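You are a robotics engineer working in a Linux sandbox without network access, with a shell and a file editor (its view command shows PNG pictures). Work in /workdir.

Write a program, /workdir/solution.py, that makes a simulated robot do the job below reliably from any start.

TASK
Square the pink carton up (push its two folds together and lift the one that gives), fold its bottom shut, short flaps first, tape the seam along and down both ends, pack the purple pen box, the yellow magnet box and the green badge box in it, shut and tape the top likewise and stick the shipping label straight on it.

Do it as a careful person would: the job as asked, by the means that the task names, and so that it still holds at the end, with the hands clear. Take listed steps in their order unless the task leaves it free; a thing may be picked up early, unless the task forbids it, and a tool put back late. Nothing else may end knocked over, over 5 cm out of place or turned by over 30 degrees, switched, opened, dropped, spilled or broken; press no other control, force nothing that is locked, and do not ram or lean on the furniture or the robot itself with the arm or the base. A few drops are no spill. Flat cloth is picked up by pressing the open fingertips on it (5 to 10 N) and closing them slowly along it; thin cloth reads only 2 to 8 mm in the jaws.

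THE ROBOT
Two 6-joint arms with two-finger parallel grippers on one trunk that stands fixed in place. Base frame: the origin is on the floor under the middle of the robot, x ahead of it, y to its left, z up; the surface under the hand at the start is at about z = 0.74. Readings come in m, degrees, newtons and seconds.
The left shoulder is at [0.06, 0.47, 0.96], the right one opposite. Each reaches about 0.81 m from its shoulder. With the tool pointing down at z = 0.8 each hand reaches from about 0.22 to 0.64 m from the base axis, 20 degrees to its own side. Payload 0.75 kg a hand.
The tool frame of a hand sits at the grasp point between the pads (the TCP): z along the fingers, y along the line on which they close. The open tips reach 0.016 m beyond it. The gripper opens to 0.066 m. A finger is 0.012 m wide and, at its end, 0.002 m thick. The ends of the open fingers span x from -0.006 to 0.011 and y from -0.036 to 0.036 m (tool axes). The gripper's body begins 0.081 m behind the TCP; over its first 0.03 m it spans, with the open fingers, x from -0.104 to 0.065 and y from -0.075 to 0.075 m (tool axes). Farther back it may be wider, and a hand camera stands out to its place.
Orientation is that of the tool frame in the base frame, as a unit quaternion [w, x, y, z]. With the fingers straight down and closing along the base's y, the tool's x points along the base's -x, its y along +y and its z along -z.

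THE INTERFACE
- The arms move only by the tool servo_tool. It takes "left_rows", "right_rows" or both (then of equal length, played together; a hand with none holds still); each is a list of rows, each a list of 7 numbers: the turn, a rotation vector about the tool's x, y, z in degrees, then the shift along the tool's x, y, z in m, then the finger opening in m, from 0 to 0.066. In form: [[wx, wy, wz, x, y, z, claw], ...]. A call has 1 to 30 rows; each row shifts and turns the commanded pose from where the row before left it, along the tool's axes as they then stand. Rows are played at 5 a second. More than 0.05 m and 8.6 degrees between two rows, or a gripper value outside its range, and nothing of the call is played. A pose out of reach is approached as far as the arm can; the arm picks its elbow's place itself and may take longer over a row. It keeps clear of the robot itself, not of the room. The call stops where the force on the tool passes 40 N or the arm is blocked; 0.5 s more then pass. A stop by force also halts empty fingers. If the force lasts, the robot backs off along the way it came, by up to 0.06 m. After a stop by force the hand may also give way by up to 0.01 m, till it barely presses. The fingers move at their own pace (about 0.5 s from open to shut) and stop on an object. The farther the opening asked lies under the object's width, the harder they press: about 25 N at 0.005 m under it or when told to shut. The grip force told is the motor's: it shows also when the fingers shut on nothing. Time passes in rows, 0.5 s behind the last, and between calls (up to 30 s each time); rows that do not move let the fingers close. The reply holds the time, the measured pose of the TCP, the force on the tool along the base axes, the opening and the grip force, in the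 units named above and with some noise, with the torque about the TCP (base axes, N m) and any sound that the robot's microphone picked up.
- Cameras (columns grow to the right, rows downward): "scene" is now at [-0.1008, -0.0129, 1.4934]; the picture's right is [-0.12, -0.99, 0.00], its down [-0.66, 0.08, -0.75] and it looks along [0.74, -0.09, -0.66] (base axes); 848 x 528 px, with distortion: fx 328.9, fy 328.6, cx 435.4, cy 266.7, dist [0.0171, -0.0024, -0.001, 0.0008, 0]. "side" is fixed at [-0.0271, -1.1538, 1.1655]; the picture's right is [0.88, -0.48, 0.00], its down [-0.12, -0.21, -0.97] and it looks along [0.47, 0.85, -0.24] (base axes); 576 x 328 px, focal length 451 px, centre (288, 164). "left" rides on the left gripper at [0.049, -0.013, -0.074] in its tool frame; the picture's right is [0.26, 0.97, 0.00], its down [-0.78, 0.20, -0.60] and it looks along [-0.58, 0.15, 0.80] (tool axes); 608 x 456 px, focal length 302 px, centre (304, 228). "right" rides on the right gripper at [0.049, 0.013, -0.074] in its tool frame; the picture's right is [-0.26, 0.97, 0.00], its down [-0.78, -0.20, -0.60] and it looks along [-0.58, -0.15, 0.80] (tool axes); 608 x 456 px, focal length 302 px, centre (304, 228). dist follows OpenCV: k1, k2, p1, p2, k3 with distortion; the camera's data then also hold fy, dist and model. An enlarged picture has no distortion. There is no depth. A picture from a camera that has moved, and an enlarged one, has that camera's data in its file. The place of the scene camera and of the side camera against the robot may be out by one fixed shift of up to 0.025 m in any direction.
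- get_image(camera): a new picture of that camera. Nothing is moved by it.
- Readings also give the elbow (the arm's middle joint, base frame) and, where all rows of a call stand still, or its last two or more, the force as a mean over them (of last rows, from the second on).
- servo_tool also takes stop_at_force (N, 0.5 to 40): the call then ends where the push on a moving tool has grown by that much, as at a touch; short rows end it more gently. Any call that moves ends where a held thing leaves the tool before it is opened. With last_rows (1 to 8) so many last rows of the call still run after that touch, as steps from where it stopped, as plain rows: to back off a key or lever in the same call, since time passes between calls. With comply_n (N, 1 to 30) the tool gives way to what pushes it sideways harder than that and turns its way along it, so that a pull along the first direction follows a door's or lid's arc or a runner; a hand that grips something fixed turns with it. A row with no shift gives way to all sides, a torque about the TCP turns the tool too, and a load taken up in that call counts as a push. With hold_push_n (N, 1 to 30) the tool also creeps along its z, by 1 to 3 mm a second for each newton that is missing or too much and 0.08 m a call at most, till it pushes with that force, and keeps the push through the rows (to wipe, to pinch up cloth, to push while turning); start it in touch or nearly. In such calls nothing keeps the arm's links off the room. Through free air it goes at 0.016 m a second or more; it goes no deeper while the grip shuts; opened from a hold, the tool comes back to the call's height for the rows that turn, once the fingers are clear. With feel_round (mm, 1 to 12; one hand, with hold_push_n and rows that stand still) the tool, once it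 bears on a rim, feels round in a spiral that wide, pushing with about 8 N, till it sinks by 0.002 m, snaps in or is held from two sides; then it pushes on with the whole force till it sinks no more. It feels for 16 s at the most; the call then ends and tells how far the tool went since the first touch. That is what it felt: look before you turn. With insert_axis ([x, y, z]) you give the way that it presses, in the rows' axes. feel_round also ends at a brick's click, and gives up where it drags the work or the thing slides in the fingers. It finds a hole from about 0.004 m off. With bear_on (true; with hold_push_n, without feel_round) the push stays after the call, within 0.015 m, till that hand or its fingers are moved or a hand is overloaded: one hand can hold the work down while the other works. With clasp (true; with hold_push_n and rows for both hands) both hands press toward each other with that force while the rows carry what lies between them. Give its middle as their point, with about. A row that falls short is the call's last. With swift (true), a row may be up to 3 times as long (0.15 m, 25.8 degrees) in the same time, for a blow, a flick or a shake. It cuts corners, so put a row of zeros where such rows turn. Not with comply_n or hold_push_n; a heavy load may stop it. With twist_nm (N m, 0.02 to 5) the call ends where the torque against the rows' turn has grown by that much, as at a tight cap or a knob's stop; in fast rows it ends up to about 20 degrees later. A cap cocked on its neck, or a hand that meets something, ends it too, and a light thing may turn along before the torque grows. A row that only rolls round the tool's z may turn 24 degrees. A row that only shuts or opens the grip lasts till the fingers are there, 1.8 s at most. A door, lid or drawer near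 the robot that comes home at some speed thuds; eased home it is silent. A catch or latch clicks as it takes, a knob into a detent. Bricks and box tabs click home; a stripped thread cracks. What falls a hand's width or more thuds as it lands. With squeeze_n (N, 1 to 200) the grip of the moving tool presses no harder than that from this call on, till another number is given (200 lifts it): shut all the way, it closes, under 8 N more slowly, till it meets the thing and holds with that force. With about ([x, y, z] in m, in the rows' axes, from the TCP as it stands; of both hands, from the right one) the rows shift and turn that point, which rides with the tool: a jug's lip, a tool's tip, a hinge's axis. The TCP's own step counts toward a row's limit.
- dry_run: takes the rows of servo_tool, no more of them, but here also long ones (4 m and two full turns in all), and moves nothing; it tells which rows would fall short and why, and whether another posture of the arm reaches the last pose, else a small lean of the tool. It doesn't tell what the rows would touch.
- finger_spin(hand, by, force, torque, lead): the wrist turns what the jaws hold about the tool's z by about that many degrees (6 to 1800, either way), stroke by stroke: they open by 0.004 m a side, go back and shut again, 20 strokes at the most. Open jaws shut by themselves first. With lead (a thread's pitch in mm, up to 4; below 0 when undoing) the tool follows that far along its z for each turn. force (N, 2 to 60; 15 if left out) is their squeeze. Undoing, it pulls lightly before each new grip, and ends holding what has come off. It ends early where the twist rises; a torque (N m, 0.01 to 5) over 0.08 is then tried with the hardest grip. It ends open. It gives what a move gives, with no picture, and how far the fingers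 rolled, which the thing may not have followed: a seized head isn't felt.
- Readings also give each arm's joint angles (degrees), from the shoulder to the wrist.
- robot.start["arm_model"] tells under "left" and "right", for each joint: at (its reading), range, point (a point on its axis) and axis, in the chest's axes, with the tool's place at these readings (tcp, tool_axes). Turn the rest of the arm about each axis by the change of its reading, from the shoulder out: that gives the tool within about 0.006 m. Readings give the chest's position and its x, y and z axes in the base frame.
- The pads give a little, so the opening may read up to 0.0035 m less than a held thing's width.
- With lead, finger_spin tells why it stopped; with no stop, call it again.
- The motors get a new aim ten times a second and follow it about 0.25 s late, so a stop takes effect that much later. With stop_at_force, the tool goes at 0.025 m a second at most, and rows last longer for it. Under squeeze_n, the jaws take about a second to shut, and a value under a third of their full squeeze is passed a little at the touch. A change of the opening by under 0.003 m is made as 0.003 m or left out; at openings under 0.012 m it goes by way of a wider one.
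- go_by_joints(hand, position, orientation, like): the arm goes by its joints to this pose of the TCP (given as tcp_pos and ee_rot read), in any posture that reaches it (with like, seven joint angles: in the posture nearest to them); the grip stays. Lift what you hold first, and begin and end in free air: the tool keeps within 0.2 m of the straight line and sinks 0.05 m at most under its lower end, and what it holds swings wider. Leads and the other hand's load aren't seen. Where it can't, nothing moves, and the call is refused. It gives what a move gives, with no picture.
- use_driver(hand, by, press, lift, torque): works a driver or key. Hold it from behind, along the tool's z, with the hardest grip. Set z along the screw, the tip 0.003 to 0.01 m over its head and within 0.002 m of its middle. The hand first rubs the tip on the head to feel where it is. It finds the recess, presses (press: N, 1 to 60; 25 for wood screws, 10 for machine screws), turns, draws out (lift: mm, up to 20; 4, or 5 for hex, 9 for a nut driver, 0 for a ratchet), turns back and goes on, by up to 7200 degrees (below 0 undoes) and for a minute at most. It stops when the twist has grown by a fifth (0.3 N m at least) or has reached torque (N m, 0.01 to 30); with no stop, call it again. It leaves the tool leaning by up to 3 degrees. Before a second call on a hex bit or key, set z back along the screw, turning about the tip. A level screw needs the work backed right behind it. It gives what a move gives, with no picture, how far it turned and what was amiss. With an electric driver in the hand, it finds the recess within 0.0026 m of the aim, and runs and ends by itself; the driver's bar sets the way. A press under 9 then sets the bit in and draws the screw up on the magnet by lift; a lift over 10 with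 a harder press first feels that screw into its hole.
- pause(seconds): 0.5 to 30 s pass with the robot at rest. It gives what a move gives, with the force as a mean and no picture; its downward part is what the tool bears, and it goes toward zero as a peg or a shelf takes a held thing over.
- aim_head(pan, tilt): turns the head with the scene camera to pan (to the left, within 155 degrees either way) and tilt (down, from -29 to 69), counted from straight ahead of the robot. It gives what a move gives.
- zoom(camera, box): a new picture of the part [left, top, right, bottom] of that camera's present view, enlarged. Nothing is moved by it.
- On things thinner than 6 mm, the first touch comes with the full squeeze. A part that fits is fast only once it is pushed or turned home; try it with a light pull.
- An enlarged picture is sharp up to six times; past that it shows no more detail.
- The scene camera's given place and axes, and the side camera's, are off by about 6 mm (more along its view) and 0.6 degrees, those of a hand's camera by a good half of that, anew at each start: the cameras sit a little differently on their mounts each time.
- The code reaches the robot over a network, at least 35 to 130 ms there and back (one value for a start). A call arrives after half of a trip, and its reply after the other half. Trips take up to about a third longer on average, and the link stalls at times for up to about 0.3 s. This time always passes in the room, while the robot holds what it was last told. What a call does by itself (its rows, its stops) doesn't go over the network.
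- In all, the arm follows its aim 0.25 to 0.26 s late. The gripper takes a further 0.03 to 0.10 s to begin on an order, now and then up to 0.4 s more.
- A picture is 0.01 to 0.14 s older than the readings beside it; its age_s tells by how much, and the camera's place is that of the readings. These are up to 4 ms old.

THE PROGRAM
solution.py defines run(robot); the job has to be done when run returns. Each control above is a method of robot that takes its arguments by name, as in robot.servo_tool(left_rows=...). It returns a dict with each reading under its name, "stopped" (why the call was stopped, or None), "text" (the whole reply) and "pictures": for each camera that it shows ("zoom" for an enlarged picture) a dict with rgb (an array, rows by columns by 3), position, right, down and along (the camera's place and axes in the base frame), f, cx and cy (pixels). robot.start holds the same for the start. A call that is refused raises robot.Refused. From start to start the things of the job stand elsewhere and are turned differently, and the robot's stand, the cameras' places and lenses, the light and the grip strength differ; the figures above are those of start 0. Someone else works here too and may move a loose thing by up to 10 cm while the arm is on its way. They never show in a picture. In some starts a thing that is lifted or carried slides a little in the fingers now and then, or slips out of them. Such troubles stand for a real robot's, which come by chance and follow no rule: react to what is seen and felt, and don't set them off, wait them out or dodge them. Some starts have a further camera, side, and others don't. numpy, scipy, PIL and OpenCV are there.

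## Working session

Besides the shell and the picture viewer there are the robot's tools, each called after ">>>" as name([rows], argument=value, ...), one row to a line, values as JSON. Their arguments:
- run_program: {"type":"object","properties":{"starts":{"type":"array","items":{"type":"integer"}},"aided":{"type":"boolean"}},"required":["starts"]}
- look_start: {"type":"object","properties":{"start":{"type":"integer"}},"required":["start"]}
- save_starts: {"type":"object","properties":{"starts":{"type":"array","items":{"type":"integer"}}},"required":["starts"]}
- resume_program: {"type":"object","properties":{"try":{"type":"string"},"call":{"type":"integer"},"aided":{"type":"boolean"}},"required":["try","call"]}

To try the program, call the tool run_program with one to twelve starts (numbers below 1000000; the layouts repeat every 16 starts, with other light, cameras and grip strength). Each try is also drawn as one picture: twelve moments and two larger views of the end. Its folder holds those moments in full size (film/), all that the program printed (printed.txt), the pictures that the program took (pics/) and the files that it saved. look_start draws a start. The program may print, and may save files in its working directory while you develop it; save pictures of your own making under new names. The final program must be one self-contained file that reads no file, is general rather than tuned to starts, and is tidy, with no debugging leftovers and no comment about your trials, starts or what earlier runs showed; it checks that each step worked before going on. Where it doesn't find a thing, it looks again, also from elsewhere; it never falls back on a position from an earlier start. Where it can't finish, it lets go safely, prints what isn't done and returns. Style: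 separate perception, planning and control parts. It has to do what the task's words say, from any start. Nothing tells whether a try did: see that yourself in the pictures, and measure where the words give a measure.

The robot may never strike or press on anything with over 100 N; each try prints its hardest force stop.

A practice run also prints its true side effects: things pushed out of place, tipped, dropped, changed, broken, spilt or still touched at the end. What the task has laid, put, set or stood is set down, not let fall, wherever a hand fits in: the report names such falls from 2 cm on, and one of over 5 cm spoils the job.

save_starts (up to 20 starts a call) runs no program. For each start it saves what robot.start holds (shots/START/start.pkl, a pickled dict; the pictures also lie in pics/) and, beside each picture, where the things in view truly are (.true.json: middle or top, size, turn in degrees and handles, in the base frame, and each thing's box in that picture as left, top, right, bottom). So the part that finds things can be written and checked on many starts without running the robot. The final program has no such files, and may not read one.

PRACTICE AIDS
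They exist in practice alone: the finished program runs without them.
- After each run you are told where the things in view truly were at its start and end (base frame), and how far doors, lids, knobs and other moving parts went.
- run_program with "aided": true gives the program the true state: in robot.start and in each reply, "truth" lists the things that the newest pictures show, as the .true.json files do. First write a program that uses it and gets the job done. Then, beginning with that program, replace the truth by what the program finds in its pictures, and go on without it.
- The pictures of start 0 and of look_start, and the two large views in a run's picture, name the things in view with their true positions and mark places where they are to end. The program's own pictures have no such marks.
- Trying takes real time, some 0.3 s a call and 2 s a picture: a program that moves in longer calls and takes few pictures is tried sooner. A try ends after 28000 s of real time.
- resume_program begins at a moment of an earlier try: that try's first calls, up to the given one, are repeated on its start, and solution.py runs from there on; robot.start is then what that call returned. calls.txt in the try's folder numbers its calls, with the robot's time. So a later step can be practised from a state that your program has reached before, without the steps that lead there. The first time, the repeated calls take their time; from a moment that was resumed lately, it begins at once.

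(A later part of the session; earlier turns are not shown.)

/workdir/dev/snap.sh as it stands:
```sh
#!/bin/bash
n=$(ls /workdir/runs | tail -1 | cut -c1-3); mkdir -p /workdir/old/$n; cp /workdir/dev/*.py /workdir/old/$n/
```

```bash
cd /workdir; cat dev/core.py dev/plan.py
```

```text
from collections import namedtuple
from functools import partial
from itertools import product

import cv2
import numpy as np
from scipy.spatial.transform import Rotation

X, Y, Z = np.eye(3)
HANDS = {'left': 1, 'right': -1}
OPEN, SHUT, TIP = 0.066, 0.0, 0.016


class Trouble(Exception):
    """A step did not work."""


class Refusal(Trouble):
    """The robot did not begin a move."""


def require(condition, trouble):
    if not condition:
        raise Trouble(trouble)


# ---------------------------------------------------------------- geometry

def unit(v):
    v = np.asarray(v, float)
    return v / np.linalg.norm(v)


def rot(axis, degrees):
    x, y, z = unit(axis)
    k = np.array([[0, -z, y], [z, 0, -x], [-y, x, 0]])
    a = np.radians(degrees)
    return np.eye(3) + np.sin(a) * k + (1 - np.cos(a)) * k @ k


def sind(a):
    return np.sin(np.radians(a))


def cosd(a):
    return np.cos(np.radians(a))


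def wrap(a, period=360):
    return (a + period / 2) % period - period / 2


def heading(v):
    return np.degrees(np.arctan2(v[1], v[0]))


def along(degrees):
    return np.array([cosd(degrees), sind(degrees), 0])


def rotvec(R):
    return Rotation.from_matrix(R).as_rotvec(degrees=True)


def turned(v):
    return Rotation.from_rotvec(v, degrees=True).as_matrix()


def angle_between(A, B):
    return np.linalg.norm(rotvec(A.T @ B))


def slerp(A, B, t):
    return A @ turned(rotvec(A.T @ B) * t)


def frame(z, x=None, y=None):
    """Tool axes with the fingers along z, and x or y as near to the given direction as may be."""
    z = unit(z)
    x = np.cross(y, z) if x is None else np.asarray(x, float)
    x = unit(x - z * (x @ z))
    return np.column_stack([x, np.cross(z, x), z])


def leaning(direction, lean):
    """Tool axes with the fingers lean degrees from straight down toward direction, the hand's camera below."""
    return frame(direction * sind(lean) - Z * cosd(lean), x=-direction * cosd(lean) - Z * sind(lean))


# -------------------------------------------------------------- kinematics

UPPER_ARM, FOREARM, WRIST, ELBOW_BEND = 0.3059, 0.300, 0.1997, 11.27
JOINT_RANGE = np.array([[-175, 175], [-104, 70], [25, 178], [-175, 175], [-105, 126], [-175, 175]], float)
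JOINT_STIFFNESS = np.array([45, 250, 230, 35, 70, 35])     # N m per radian
JOINT_LAG = np.array([0.25, 0.5, 0.45, 0.25, 0.25, 0.25])  # degrees by which friction holds a joint back
LINK_WEIGHTS = (7.5, 4.0, 1.8)                             # N at the elbow, the wrist and the TCP


def shoulder(hand):
    return np.array([0.06, 0.47 * HANDS[hand], 0.96])


def chain(hand, q):
    """The joints' axes, a point on each, and the pose of the TCP."""
    s, base = HANDS[hand], shoulder(hand)
    waist = rot(Z, -s * q[0])
    elbow = base + waist @ rot(Y, q[1] + ELBOW_BEND) @ Z * UPPER_ARM
    arm = waist @ rot(Y, q[1] + q[2])
    wrist = elbow + arm @ Z * FOREARM
    rolled = arm @ rot(Z, -s * q[3])
    R = rolled @ rot(Y, q[4]) @ rot(Z, -s * q[5])
    axes = np.array([-s * Z, waist @ Y, waist @ Y, -s * arm @ Z, rolled @ Y, -s * R @ Z])
    return axes, np.array([base, base, elbow, wrist, wrist, wrist]), wrist + R @ Z * WRIST, R


def forward(hand, q):
    return chain(hand, q)[2:]


def inverse(hand, p, R, near):
    """The joint angles for a pose, with the wrist turned most like in near; None if it is out of reach."""
    s = HANDS[hand]
    w = p - R @ Z * WRIST - shoulder(hand)
    d = np.linalg.norm(w)
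    if not 0.05 < d < UPPER_ARM + FOREARM:
        return None
    upper = np.degrees(np.arccos((UPPER_ARM ** 2 + d * d - FOREARM ** 2) / (2 * UPPER_ARM * d)))
    lower = np.degrees(np.arccos((FOREARM ** 2 + d * d - UPPER_ARM ** 2) / (2 * FOREARM * d)))
    slope = np.degrees(np.arccos(w[2] / d))
    arm = [-s * heading(w), slope - upper - ELBOW_BEND, upper + lower + ELBOW_BEND]
    M = (rot(Z, heading(w)) @ rot(Y, slope + lower)).T @ R
    bend, first, last = np.degrees(np.arccos(np.clip(M[2, 2], -1, 1))), heading(M[:, 2]), heading([-M[2, 0], M[2, 1]])
    options = [np.array(arm + [wrap(-s * (first + flip)), sign * bend, wrap(-s * (last + flip))])
               for flip, sign in ((0, 1), (180, -1))]
    return min(options, key=lambda q: np.abs(q - near)[3:].sum())


def joint_room(q):
    """Degrees left to the nearest end of a joint's range."""
    return -90.0 if q is None else np.minimum(q - JOINT_RANGE[:, 0], JOINT_RANGE[:, 1] - q).min()


def give(hand, q, loads):
    """Degrees by which the joints yield to the arm's weight and to loads: (point in the tool's axes, force)."""
    axes, points, p, R = chain(hand, q)
    forces = [(at, -weight * Z, joints) for at, weight, joints in zip((points[2], points[3], p), LINK_WEIGHTS, (2, 3, 6))]
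    forces += [(p + R @ at, force, 6) for at, force in loads]
    torque = sum((axes * np.cross(at - points, force)).sum(1) * (np.arange(6) < joints) for at, force, joints in forces)
    return np.degrees(torque / JOINT_STIFFNESS)


# ------------------------------------------------------------- arm control

Way = namedtuple('Way', 'p R grip push', defaults=(None, None, None, None))
Way.__doc__ = """Where the TCP is to be, the opening, and the force to be put on what it touches; None keeps a value."""


class Arm:
    """What one arm has been told, and how its soft joints are allowed for."""

    def __init__(self, hand, reading):
        self.hand, self.offset = hand, np.zeros(6)
        self.read(reading)
        self.grip = OPEN
        self.contact = Z * TIP
        self.load = []
        self.restart()

    def read(self, reading):
        """The joints truly stand by their offsets away from what they read."""
        self.reading = reading
        self.q = np.array(reading[self.hand + '_joint angles'])[[0, 1, 3, 4, 5, 6]] + self.offset
        self.p, self.R = forward(self.hand, self.q)
        self.gap = reading[self.hand + '_finger_gap']
        self.force = np.array(reading.get(self.hand + '_mean force', reading[self.hand + '_force']))

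    def correct(self, offset):
        self.offset = self.offset + offset
        self.read(self.reading)
        self.replan()

    def restart(self):
        """Take the pose that is read for the commanded one, as the robot does at the start and after a stop."""
        w, x, y, z = self.reading[self.hand + '_ee_rot']
        self.aim = self.accepted = (np.array(self.reading[self.hand + '_tcp_pos']), Rotation.from_quat([x, y, z, w]).as_matrix())
        self.replan()

    def replan(self):
        """Let the next move begin where the arm is."""
        self.way = Way(self.p, self.R, self.grip, np.zeros(3))
        self.joints, self.drag, self.trim = self.q, np.zeros(6), np.zeros(6)

    @property
    def tip(self):
        return self.p + self.R @ self.contact

    @property
    def miss(self):
        """How far the tip is from where it was to be."""
        return self.tip - self.way.p - self.way.R @ self.contact

    def aim_at(self, way):
        """The pose to command so that the arm comes to rest at way."""
        q = inverse(self.hand, way.p, way.R, self.joints)
        require(joint_room(q) >= 0, f'the {self.hand} arm does not reach {np.round(way.p, 3)}')
        self.drag = np.clip(self.drag + (q - self.joints) / 0.4, -1, 1)
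        self.joints, self.way = q, way
        wanted = q - give(self.hand, q, self.load + [(self.contact, -way.push)]) + self.drag * JOINT_LAG + self.trim - self.offset
        return forward(self.hand, np.clip(wanted, JOINT_RANGE[:, 0] - [0, 0, 8, 0, 0, 0], JOINT_RANGE[:, 1]))


def filled(way, before):
    return Way(*(old if new is None else new for new, old in zip(Way(*way), before)))


def between(a, b, t):
    return Way(a.p + (b.p - a.p) * t, slerp(a.R, b.R, t), b.grip, a.push + (np.asarray(b.push) - a.push) * t)


class Arms:
    """Moves both arms through poses in the base frame."""

    ROW_TIME, ROWS_A_CALL, ROW_SHIFT, ROW_TURN = 0.2, 30, 0.048, 8.3

    def __init__(self, robot):
        self.robot = robot
        self.arm = {hand: Arm(hand, robot.start) for hand in HANDS}
        self.sounds = ''

    def __getitem__(self, hand):
        return self.arm[hand]

    def call(self, name, **arguments):
        """Use a control of the robot. No move is meant to end in a stop."""
        try:
            reply = getattr(self.robot, name)(**arguments)
        except self.robot.Refused as refusal:
            for arm in self.arm.values():
                arm.aim = arm.accepted
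            raise Refusal(f'the robot refused: {refusal}')
        for arm in self.arm.values():
            if arm.hand + '_tcp_pos' in reply:
                arm.read(reply)
            if reply.get('stopped'):
                arm.restart()
            arm.accepted = arm.aim
        self.sounds += ''.join(line for line in reply['text'].split('\n') if line.startswith('heard'))
        require(not reply.get('stopped'), reply.get('stopped'))
        return reply

    def jump(self, hand, p, R, like, halvings=2):
        """Go by the joints, through free air, to the posture most like the given one; in two legs where one is refused."""
        arm = self[hand]
        posture = inverse(hand, p, R, np.array(like, float))
        require(posture is not None, f'the {hand} arm does not reach {np.round(p, 3)}')
        arm.joints, arm.trim, arm.drag = posture, np.zeros(6), np.sign(posture - arm.q)
        arm.aim = arm.aim_at(Way(p, R, arm.grip, np.zeros(3)))
        x, y, z, w = Rotation.from_matrix(arm.aim[1]).as_quat().tolist()
        try:
            self.call('go_by_joints', hand=hand, position=arm.aim[0].tolist(), orientation=[w, x, y, z], like=np.insert(posture, 2, 0).tolist())
        except Refusal:
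            if not halvings:
                raise
            halfway = (arm.q + posture) / 2
            self.jump(hand, np.r_[(arm.p + p)[:2] / 2, max(arm.p[2], p[2])], forward(hand, halfway)[1], halfway, halvings - 1)
            self.jump(hand, p, R, like, halvings - 1)

    def move(self, speed=0.15, turn=38, rest=1, options=None, **ways):
        """Take each named hand through its list of ways, both in step."""
        ways = {hand: w if isinstance(w, list) else [w] for hand, w in ways.items()}
        aims = {hand: [] for hand in ways}
        for k in range(max(map(len, ways.values()))):
            legs = {hand: (self[hand].way, filled(w[min(k, len(w) - 1)], self[hand].way)) for hand, w in ways.items()}
            seconds = max(max(np.linalg.norm(b.p - a.p) / speed, angle_between(a.R, b.R) / turn,
                              np.linalg.norm(b.push - a.push) / 10) for a, b in legs.values())
            steps = max(1, int(np.ceil(seconds / self.ROW_TIME - 1e-6)))
            for i in range(1, steps + 1):
                for hand, (a, b) in legs.items():
                    aims[hand].append((*self[hand].aim_at(between(a, b, i / steps)), b.grip))
        self.play({hand: a + a[-1:] * rest for hand, a in aims.items()}, options or {})

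    def play(self, aims, options):
        rows = {hand: [] for hand in aims}
        for targets in zip(*aims.values()):
            pairs = [(self[hand], target) for hand, target in zip(aims, targets)]
            parts = int(np.ceil(max(max(np.linalg.norm(p - arm.aim[0]) / self.ROW_SHIFT,
                                        angle_between(arm.aim[1], R) / self.ROW_TURN, 1) for arm, (p, R, _) in pairs)))
            for arm, (p, R, grip) in pairs:
                (p0, R0), step = arm.aim, rotvec(arm.aim[1].T @ R) / parts
                rows[arm.hand] += [[*step.tolist(), *((R0 @ turned(step * i)).T @ (p - p0) / parts).tolist(), float(grip)]
                                   for i in range(parts)]
                arm.aim, arm.grip = (p, R), grip
        for first in range(0, len(next(iter(rows.values()))), self.ROWS_A_CALL):
            batch = {hand + '_rows': r[first:first + self.ROWS_A_CALL] for hand, r in rows.items()}
            self.call('servo_tool', **batch, **options)

    def settle(self, *hands):
        """In free air: take up what is left between the wanted and the read pose."""
        for hand in hands:
            self[hand].trim += np.clip(self[hand].joints - self[hand].q, -3, 3) * 0.8
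        self.move(**{hand: Way() for hand in hands})

    def shift(self, hand, by, **how):
        self.move(**{hand: Way(self[hand].way.p + by)}, **how)

    def fingers(self, hand, opening, squeeze=200):
        self.move(**{hand: Way(grip=opening)}, rest=0, options={'squeeze_n': squeeze})
from core import *

# ------------------------------------------------------- the things' shapes

TABLE = 0.74
LENGTH, WIDTH, HEIGHT, FLAP, CARD = 0.24, 0.17, 0.101, 0.085, 0.004
SHORT_HINGE, LONG_HINGE = 0.0465, 0.0515     # from the carton's middle, along its tube
LID = LONG_HINGE + CARD / 2                  # the outside of the shut long flaps
ON_FLAPS, UPRIGHT = TABLE + FLAP + LONG_HINGE, TABLE + LID    # height of the carton's middle
ROLLER = 0.012
BOXES = {'purple': (0.165, 0.036, 0.03), 'yellow': (0.075, 0.05, 0.032), 'green': (0.055, 0.05, 0.036)}
HAND_SHAPE = np.array([[0, s * 0.036, TIP] for s in (-1, 1)] + [[0, s * 0.076, -0.08] for s in (-1, 1)] + [[0.064, 0, -0.07], [-0.104, 0, -0.09]])
LABEL, FEEDER = (0.114, 0.076), (0.118, 0.12, 0.075)


class Place(namedtuple('Place', 'middle yaw size', defaults=[None])):
    """An upright frame: u along the thing, a across it to the left."""

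    @property
    def u(self):
        return along(self.yaw)

    @property
    def a(self):
        return along(self.yaw + 90)

    def at(self, u=0.0, a=0.0, z=0.0):
        return self.middle + self.u * u + self.a * a + Z * z

    def toward(self, other, t):
        return Place(self.middle + (other.middle - self.middle) * t, self.yaw + wrap(other.yaw - self.yaw) * t)

    def near(self, other, distance, turn, period=360):
        return np.linalg.norm(other.middle - self.middle) < distance and abs(wrap(other.yaw - self.yaw, period)) < turn


# ---------------------------------------------------------------- planning

def tips(point, R, grip=None, push=(0, 0, 0)):
    """The way that puts the fingertips at point."""
    return Way(point - R @ Z * TIP, R, grip, np.array(push, float))


def follow(hand, q, ways):
    """The least room, in degrees, that the joints have along the ways when they begin at q."""
    room = joint_room(q)
    for a, b in zip(ways, ways[1:]):
        steps = 1 + int(max(np.linalg.norm(b.p - a.p) / 0.03, angle_between(a.R, b.R) / 10))
        for t in np.arange(1, steps + 1) / steps:
            after = inverse(hand, a.p + (b.p - a.p) * t, slerp(a.R, b.R, t), q)
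            if after is None:
                return -90.0
            room, q = min(room, joint_room(after), 45 - np.abs(after - q).max(), abs(after[4]) - 4), after
    return room


def best_posture(hand, ways):
    """The joints to begin with that leave most room along the ways, and that room."""
    q = inverse(hand, ways[0].p, ways[0].R, np.array([0, 0, 90, 0, 60, 0]))
    if q is None:
        return None, -90.0
< truncated lines 370-544 >
...) @ inward, lean), 0.04, normal * force))
    return ways


def plan_hold(carton, stances):
    """The left hand's fingertips over the carton's top, leaning in from its near end or, swung round, from its side."""
    return [tips(carton.at(u, a, LID + z), leaning(along(carton.yaw - swing), lean), grip, -Z * force)
            for u, a, z, swing, lean, grip, force in stances]


def plan_wedge(carton):
    """The fingers' flanks lie over the near short flap's hinge, which keeps that flap down and the carton in place."""
    above, near, down = plan_hold(carton, [(-0.1, 0.028, z, 8, 58, 0.014, 0) for z in (0.1, 0.03)] + [(-0.093, 0.028, -0.002, 8, 58, 0.014, 0)])
    return [above, near] + [down._replace(push=-Z * 9 - carton.u * 1.5 - carton.a * brace) for brace in (0, 1, 1.5, 1, 0)]


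def plan_back_stop(carton):
    """Close to the left long flap's hinge the left hand takes up the push on the right one."""
    return plan_long_flap(carton, 'left', [(0, 0.1, 80, 0.075, 0), (0, 0.034, 86, 0.04, 0), (0, 0.034, 86, 0.012, 0.3)] + [
        (0, radius, 86, 0.006, force) for radius, force in ((0.031, 2.5), (0.03, 3.9), (0.03, 2.6), (0.03, 0.5))])


def plan_first_flap(carton):
    return plan_long_flap(carton, 'right', [(0, 0.1, 80, 0.075, 0), (0, 0.068, 88, 0.06, 0), (0, 0.068, 88, 0.04, 0), (0, 0.065, 84, 0.005, 2.5),
                                            (30, 0.062, 62, 0.005, 4.5), (55, 0.06, 45, 0.004, 4.5), (90, 0.058, 29, 0.003, 13)])


def plan_climb(carton):
    """From the wedge over the left long flap."""
    return plan_hold(carton, [(-0.105, 0.03, 0.04, 8, 52, 0.014, 0), (-0.11, 0.06, 0.115, 35, 34, 0.04, 0), (-0.03, 0.15, 0.115, 75, 55, 0.04, 0)])


def plan_second_flap(carton):
    return plan_long_flap(carton, 'left', [(0, 0.069, 86, 0.055, 0), (0, 0.069, 82, 0.006, 1.5), (30, 0.067, 65, 0.005, 4),
                                           (55, 0.063, 57, 0.005, 4.5), (90, 0.058, 52, 0.004, 7)])


def plan_straddle(carton):
    """The left hand presses both long flaps down, a finger on each side of the seam."""
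    return plan_long_flap(carton, 'left', [(60, 0.06, 55, 0.012, 0)]) + plan_hold(carton, [
        (-0.04, 0.06, 0.075, 60, 46, OPEN, 0), (-0.06, 0.035, 0.08, 35, 34, OPEN, 0), (-0.075, 0.01, 0.075, 10, 46, OPEN, 0),
        (-0.075, 0.006, 0.035, 10, 48, OPEN, 1), (-0.075, 0, 0.004, 10, 48, OPEN, 11)])


def plan_side_hold(carton):
    """The left hand keeps the carton in place, beside the tape's track."""
    return plan_hold(carton, [(-0.075, 0, 0.025, 10, 48, 0.02, 0), (-0.06, 0.066, 0.03, 35, 36, 0.012, 0),
                              (-0.01, 0.066, 0.025, 62, 48, 0.012, 0), (-0.01, 0.066, 0.003, 62, 48, 0.012, 13)])


def plan_clasp(middle, axis, half, turn, hand, tilt, force=0.0):
    """A hand on the wall that lies half from the middle along axis, rolled about the axis by turn."""
    inward = HANDS[hand] * axis
    R = rot(np.cross(Z, inward), tilt) @ rot(axis, turn) @ leaning(inward, 90)
    return tips(middle - inward * half, R, 0.05, inward * force)


def plan_slide(carton, goal):
    """Both hands clasp the carton by its long walls, as near to their middle as the left one reaches, and slide it to goal."""
    def ways(hand, u):
        def on(share, off, above, force=0.0):
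            place = carton.toward(goal, share)
            return plan_clasp(place.at(u, 0, 0.025 + above), -place.a, WIDTH / 2 + CARD + off, 0, hand, 16, force)
        return [on(0, 0.035, 0.13), on(0, 0.025, 0), *(on(share, 0, 0, 6.5) for share in (0, 0.5, 1)), on(1, 0.025, 0), on(1, 0.035, 0.13)]
    u = next((u for u in (-0.01, -0.035, -0.06) if best_posture('left', ways('left', u))[1] > 5), -0.085)
    return {hand: ways(hand, u) for hand in HANDS}


def plan_stand_up(tube, goal):
    """The left hand pinches the lying tube's upper long flap, and swings the tube onto its top flaps."""
    def ways(swing, side):
        def on(share, turn, bend, above=0.0, back=0.0, grip=None):
            place = tube.toward(goal, share)
            body, flap = rot(place.u, -turn), rot(place.u, bend - turn)
            height = TABLE + (LONG_HINGE + FLAP) * sind(turn) + (WIDTH / 2 + CARD) * cosd(turn)
            hinge = np.r_[place.middle[:2], height + above] + body @ (Z * (WIDTH + CARD) / 2 - place.a * LONG_HINGE)
            R = flap @ frame(along(place.yaw + 90 - swing), y=side * Z)
            return tips(hinge - place.u * 0.045 - flap @ place.a * (FLAP - 0.024) - R @ Z * back, R, grip)
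        return [on(0, 0, -8, 0.06, 0.06, OPEN), on(0, 0, -5, 0, 0.05), on(0, 0, -4),
                on(0, 8, 0, 0.012), on(0.1, 28, 2, 0.02), on(0.3, 50, 2, 0.02), on(0.65, 70, 2, 0.02), on(1, 90, 2, 0.018),
                on(1, 90, 0, -0.002), on(1, 90, 0, grip=0.04), on(1, 90, 0, 0, 0.06)]
    return roomiest('left', (ways(swing, side) for swing in (15, 24, 32) for side in (1, -1)))


def plan_turn_over(carton, goal, hand):
    """Clasp the carton by its long walls, and turn it onto its bottom."""
    half, first, last = WIDTH / 2 + CARD, carton.at(z=-0.012), goal.at(z=0.012)
    high, turn = carton.toward(goal, 0.5), 180 if hand == 'left' else 155
    high = Place(np.r_[high.middle[:2], 0.96], high.yaw)
    return [plan_clasp(*step[:4], hand, *step[4:]) for step in (
        (first + Z * 0.12, -carton.a, half + 0.06, turn, 15), (first, -carton.a, half + 0.025, turn, 10),
        (first, -carton.a, half, turn, 10, 6), (first + Z * 0.04, -carton.a, half, turn, 5, 6),
        *((high.middle, -high.a, half, turn - done, 0, 6) for done in (0, 60, 120, 180)),
        (last + Z * 0.025, -goal.a, half, turn - 180, 17, 6), (last, -goal.a, half, turn - 180, 20, 6),
        (last, -goal.a, half + 0.03, turn - 180, 20), (last + Z * 0.15, -goal.a, half + 0.07, turn - 180, 25))]


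PACKING = {'purple': (-0.033, -0.04, 5, -22), 'yellow': (-0.056, 0.032, -7, 17), 'green': (0.018, 0.032, 12, 17)}


def plan_packing(carton, name, size, above, force=0.0):
    """The left hand with a box over its place in the carton, leaning so as to clear the flaps."""
    u, a, pitch, roll = PACKING[name]
    _, width, height = size
    rest = 2 * CARD - LID + (height * cosd(roll) + width * abs(sind(roll))) / 2
    u, pitch = np.interp(above, (0.02, 0.07), (u, u / 3)), np.interp(above, (0.02, 0.11), (pitch, max(pitch, 3)))
    roll = np.interp(above, (0.11, 0.21), (roll, min(roll, -8)))
    return plan_box_grip(Place(carton.at(u, a, rest), carton.yaw), pitch, roll, above)._replace(push=-Z * force)


GUN_GRIP, GUN_MASS, GUN_WEIGHT = np.array([-0.2, 0.033, -0.004]), np.array([-0.12, 0.045, 0]), 4.5
GUN_ROLL, GUN_HANDLE = np.array([-0.107, 0.0615, 0]), np.array([-0.235, 0.033, 0])
GUN_PLATE = np.array([[x, y, -0.028] for x, y in ((-0.185, 0.016), (-0.185, 0.07), (-0.073, 0.07), (0.003, 0.006), (-0.003, -0.004))])
GUN_RESTS = ((0, 0), (0, 180), (22, -90), (6, 90))    # rise of the roller's end and turn about the handle
GUN_LEVEL = 0.029    # of its middle plane, as it lies
GUN_FLEX = 8.5       # degrees by which the handle yields in the fingers, per N m
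GUN_CREEP = 0.01     # how far it creeps through them while a strip is laid
GRIP_AXES = frame([cosd(92), 0, -sind(92)], x=X)


class Hold(namedtuple('Hold', 'grip axes')):
    """The gun's grip point and its axes (x from the handle to the roller, y toward the blade) in the tool's axes."""

    @property
    def roller(self):
        return self.grip - self.axes @ GUN_GRIP

    def moved(self, aside, swing):
        return Hold(self.grip + self.axes @ Z * aside, self.axes @ rot(Y, swing))


FRESH_HOLD = Hold(np.zeros(3), GRIP_AXES.T @ rot(Z, -2))


def plan_gun_lift(gun):
    """From above the lying gun to its handle, and on till it stands upright on its roller."""
    lying = rot(Z, gun.yaw)
    grip = Way(gun.middle + lying @ GUN_GRIP, lying @ rot(X, 8) @ GRIP_AXES, 0.05, np.zeros(3))
    end, raised = -Z * 0.026, []
    for roll, pitch, yaw, up in ((18, 10, -10, 0), (40, 16, -25, 0), (70, 24, -40, 0.001), (88, 30, -48, 0.003), (90, 35, -52, 0.07)):
        R = rot(Z, yaw) @ lying @ rot(Y, pitch) @ rot(X, roll)
        raised.append(Way(gun.middle + end + Z * (up + ROLLER * sind(roll)) + R @ (GUN_GRIP - end), R @ GRIP_AXES, SHUT, np.zeros(3)))
    return [lifted(grip, Z * 0.12), lifted(grip, Z * 0.035), grip], raised


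def plan_gun_pinch(point, across, pitch, roll, side):
    """The fingers close along the heading across, pitched toward where a gun that lies on its plate has its roller."""
    ahead = along(across - 90)
    return Way(point, rot(ahead, roll) @ frame(ahead * sind(pitch) - Z * cosd(pitch), y=side * along(across)), None, np.zeros(3))


def plan_gun_fetches(roller, axes, place):
    """Plans for a fallen gun, the best first: each has the ways down to it, those to carry it and those to lay it down."""
    on_edge = abs(axes[2, 1]) > abs(axes[2, 2])
    across, ahead = heading(axes[:, 2 if on_edge else 1]), along(heading(axes[:, 0]))
    handle, head, clearing = roller + axes @ [-0.25, 0.033, 0], roller + axes @ [-0.008, 0.008, 0], place.at(-0.19, 0.033)

    def hang_and_lay(grip, side, turn):
        hanging = clearing + Z * 0.285
        return ([grip._replace(p=np.r_[(0.8 * handle + 0.2 * hanging)[:2], hanging[2]])]
                + [plan_gun_pinch(hanging, across + turn * t, 0, 0, side) for t in np.linspace(0, 1, 4)],
                [plan_gun_pinch(place.at(-0.25 * cosd(slope), 0.033, 0.25 * sind(slope) + above), across + turn, lean, 0, side)
                 for slope, above, lean in ((58, 0.04, 50), (52, 0, 45), (25, 0, 25), (0, 0, 8))])

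    def tip_over(grip, side, turn):
        there = clearing - rot(Z, turn) @ ahead * 0.1 + Z * 0.015
        return ([lifted(grip, Z * 0.01), plan_gun_pinch(there + along(across + turn) * 0.03, across + turn, 0, 0, side)],
                [plan_gun_pinch(there, across + turn, 0, 48, side)])

    def haul(grip, side, turn):
        return [grip], [plan_gun_pinch(np.r_[(clearing + ahead * 0.12)[:2], grip.p[2] + 0.003], across, 0, 0, side)]

    home = wrap(place.yaw + 90 - across)
    by_handle = (handle, tip_over, (0, 50, -50)) if on_edge else (handle, hang_and_lay, (home, home - 360 * np.sign(home)))
    for point, move, turns in (by_handle, (head + Z * 0.008, haul, (0,))):
        for roll, pitch, side, turn in product((0, 12, -12, 22, -22), (0, 20, -20, 35, -35), (1, -1), turns):
            grip = plan_gun_pinch(point, across, pitch, roll, side)
            yield [lifted(grip, Z * above) for above in (0.11, 0.04, 0)], *move(grip, side, turn)


def choose_gun_fetch(roller, axes, place, carton):
    """The first plan that the right arm reaches with the hand clear of the carton."""
    for plan in plan_gun_fetches(roller, axes, place):
        grip = plan[0][-1]
        low = [point for point in grip.p + HAND_SHAPE @ grip.R.T if point[2] < carton.middle[2] + LID + FLAP / 2]
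        if distance_to(np.array(low), [carton]) > 0.005 and best_posture('right', in_a_row(plan))[1] > 6:
            return plan
    raise Trouble('the tape gun lies out of reach')


def gun_flex(axes, push):
    """The turn of the gun in the fingers, in its own axes, under its weight and a push of its roller."""
    torque = np.cross(GUN_MASS - GUN_GRIP, axes.T @ -Z * GUN_WEIGHT) + np.cross(-GUN_GRIP, axes.T @ -np.asarray(push, float))
    return rot(Z, GUN_FLEX * torque[2])


def gun_axes(travel, tilt):
    """The gun upright, its handle leaning by tilt toward the way of travel."""
    return frame(np.cross(Z, travel), x=-Z * cosd(tilt) - travel * sind(tilt))


def gun_way(hold, roller, travel, tilt, push=(0, 0, 0)):
    """The way that puts the gun's roller at a point."""
    axes = gun_axes(travel, tilt)
    R = axes @ gun_flex(axes, push).T @ hold.axes.T
    return Way(roller + axes @ GUN_GRIP - R @ hold.grip, R, SHUT, np.array(push, float))


def held_gun(hold, p, R, push):
    """The roller and the axes of the gun in a tool at p, R."""
    unloaded = R @ hold.axes
    axes = unloaded @ gun_flex(unloaded, push)
    return p + R @ hold.grip - axes @ GUN_GRIP, axes


def plan_tape(carton, hold, u, z, tilt, along_push=0.0, down=0.0, a=0.0):
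    return gun_way(hold, carton.at(u, a, LID + z), -carton.u, tilt, carton.u * along_push - Z * down)


def top_tilt(u):
    return float(np.interp(u, (-0.09, -0.03, 0.04, 0.106), (54, 38, 25, 15)))


def plan_gun_approach(carton, hold):
    """Low over the table, round the carton's corner to its far end."""
    low = TABLE + 0.06 - carton.at(z=LID)[2]
    return [plan_tape(carton, hold, 0.19, low, tilt, a=a) for a, tilt in ((-0.2, 30), (-0.13, 0))] + [plan_tape(carton, hold, 0.19, -0.044, -15, a=-0.13)]


def plan_gun_return(carton, hold, roller):
    """The gun's ways to get clear of the carton, and those toward its place."""
    u, a, z = np.array([carton.u, carton.a, Z]) @ (roller - carton.at(z=LID))
    beside = plan_tape(carton, hold, 0.19, TABLE + 0.06 - carton.at(z=LID)[2], 30, a=-0.2)
    if u > LENGTH / 2 or a < -WIDTH / 2:
        return [plan_tape(carton, hold, 0.19, z, -5, a=min(a, side)) for side in (0, -0.13)], [beside]
    past = [plan_tape(carton, hold, 0.14, 0.04, 30, a=-0.15), beside]
    if u > -0.1:
        return [plan_tape(carton, hold, u, 0.05, np.interp(u, (-0.09, 0.1), (45, 12)))], past
    over = plan_tape(carton, hold, -0.05, 0.06, 25)
    return ([plan_tape(carton, hold, *stance) for stance in ((-0.155, z, 42), (-0.18, max(z, -0.02), 42), (-0.18, 0.05, 35))],
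            [over._replace(R=rot(carton.u, 16) @ over.R)] + past)


def plan_far_look(carton):
    """The right hand's camera looks at the carton's far end."""
    points = (carton.at(u, a, LID + 0.025) for u, a in ((0.225, -0.11), (0.205, -0.125), (0.19, -0.145)))
    return roomiest('right', ([Way(point, leaning(unit((carton.at(LENGTH / 2) - point) * [1, 1, 0]), 0), OPEN)] for point in points))


def plan_label_grip(label, u, z, tilt, grip=None):
    """The left hand's fingertips above and under a label, u from its near end."""
    return tips(label.at(u - LABEL[0] / 2, 0, z), frame(label.u * cosd(tilt) - Z * sind(tilt), x=-label.a), grip)


def plan_peeling(label):
    """The ways to the end of the label that stands out from its feeder, and those that lift it off."""
    return ([plan_label_grip(label, u, z, 18, 0.03) for u, z in ((-0.04, 0.08), (-0.03, 0), (0.012, 0))],
            [plan_label_grip(label, u, z, 18) for u, z in ((0.012, 0.03), (0, 0.08), (-0.06, 0.14))])


def label_spot(carton):
    return Place(carton.at(0, -0.039, LID), carton.yaw)


def plan_laying(carton):
    """The drooping label's free end touches down first; then the hand sinks, lets go and draws back."""
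    return [plan_label_grip(label_spot(carton), *stance) for stance in (
        (0.03, 0.15, 18), (0.03, 0.08, 18), (0.03, 0.056, 18), (0.02, 0.035, 22), (0.015, 0.012, 28),
        (0.015, 0.016, 28, 0.016), (-0.03, 0.025, 28), (-0.05, 0.12, 35))]


def plan_smoothing(label, u, above, force=0.0):
    return tips(label.at(u, 0, above), leaning(label.u, -15), 0.045, -Z * force)
```

```bash
cd /workdir; cat dev/go.sh dev/log.sh; wc dev/*.py
```

```text
#!/bin/bash
# usage: go.sh "stage stage from..to" [RUN_startS/mark] [gun|peek]   -> writes solution.py
cd /workdir; dev/snap.sh
S=None; [ -n "$2" ] && S="'/workdir/runs/$2.pkl'"
cat > solution.py <<F
import sys; sys.path.insert(0,'/workdir/dev')
from run import go
def run(robot): go(robot,'$1',$S,'$3')
F
#!/bin/bash
# usage: log.sh RUN_startS [from-regex] [to-regex] ; GV=exclude regex
f=/workdir/runs/${1:-$(ls -t /workdir/runs | head -1)}/log.txt
if [ -n "$2" ]; then sed -n "/$2/,/${3:-zzzz}/p" $f; else cat $f; fi | grep -v "${GV:-room}" | sed "s/NOTE \['heard: //; s/'\]//" | cut -c1-${W:-140}
   108    418   6248 dev/bot.py
    32    145   1476 dev/build.py
    30     76   1713 dev/cam.py
    25    130   1445 dev/cart.py
   307   1620  12439 dev/core.py
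    96    305   5316 dev/geo.py
    22     86   1274 dev/gunx.py
   732   3570  35417 dev/job.py
    46    118   2211 dev/kin.py
    38    144   2322 dev/lab.py
   508   3952  26685 dev/plan.py
    90    381   5367 dev/run.py
    14     40    647 dev/sheet.py
    15     86   1137 dev/tp.py
   467   3118  24695 dev/vision.py
  2530  14189 128392 total
```

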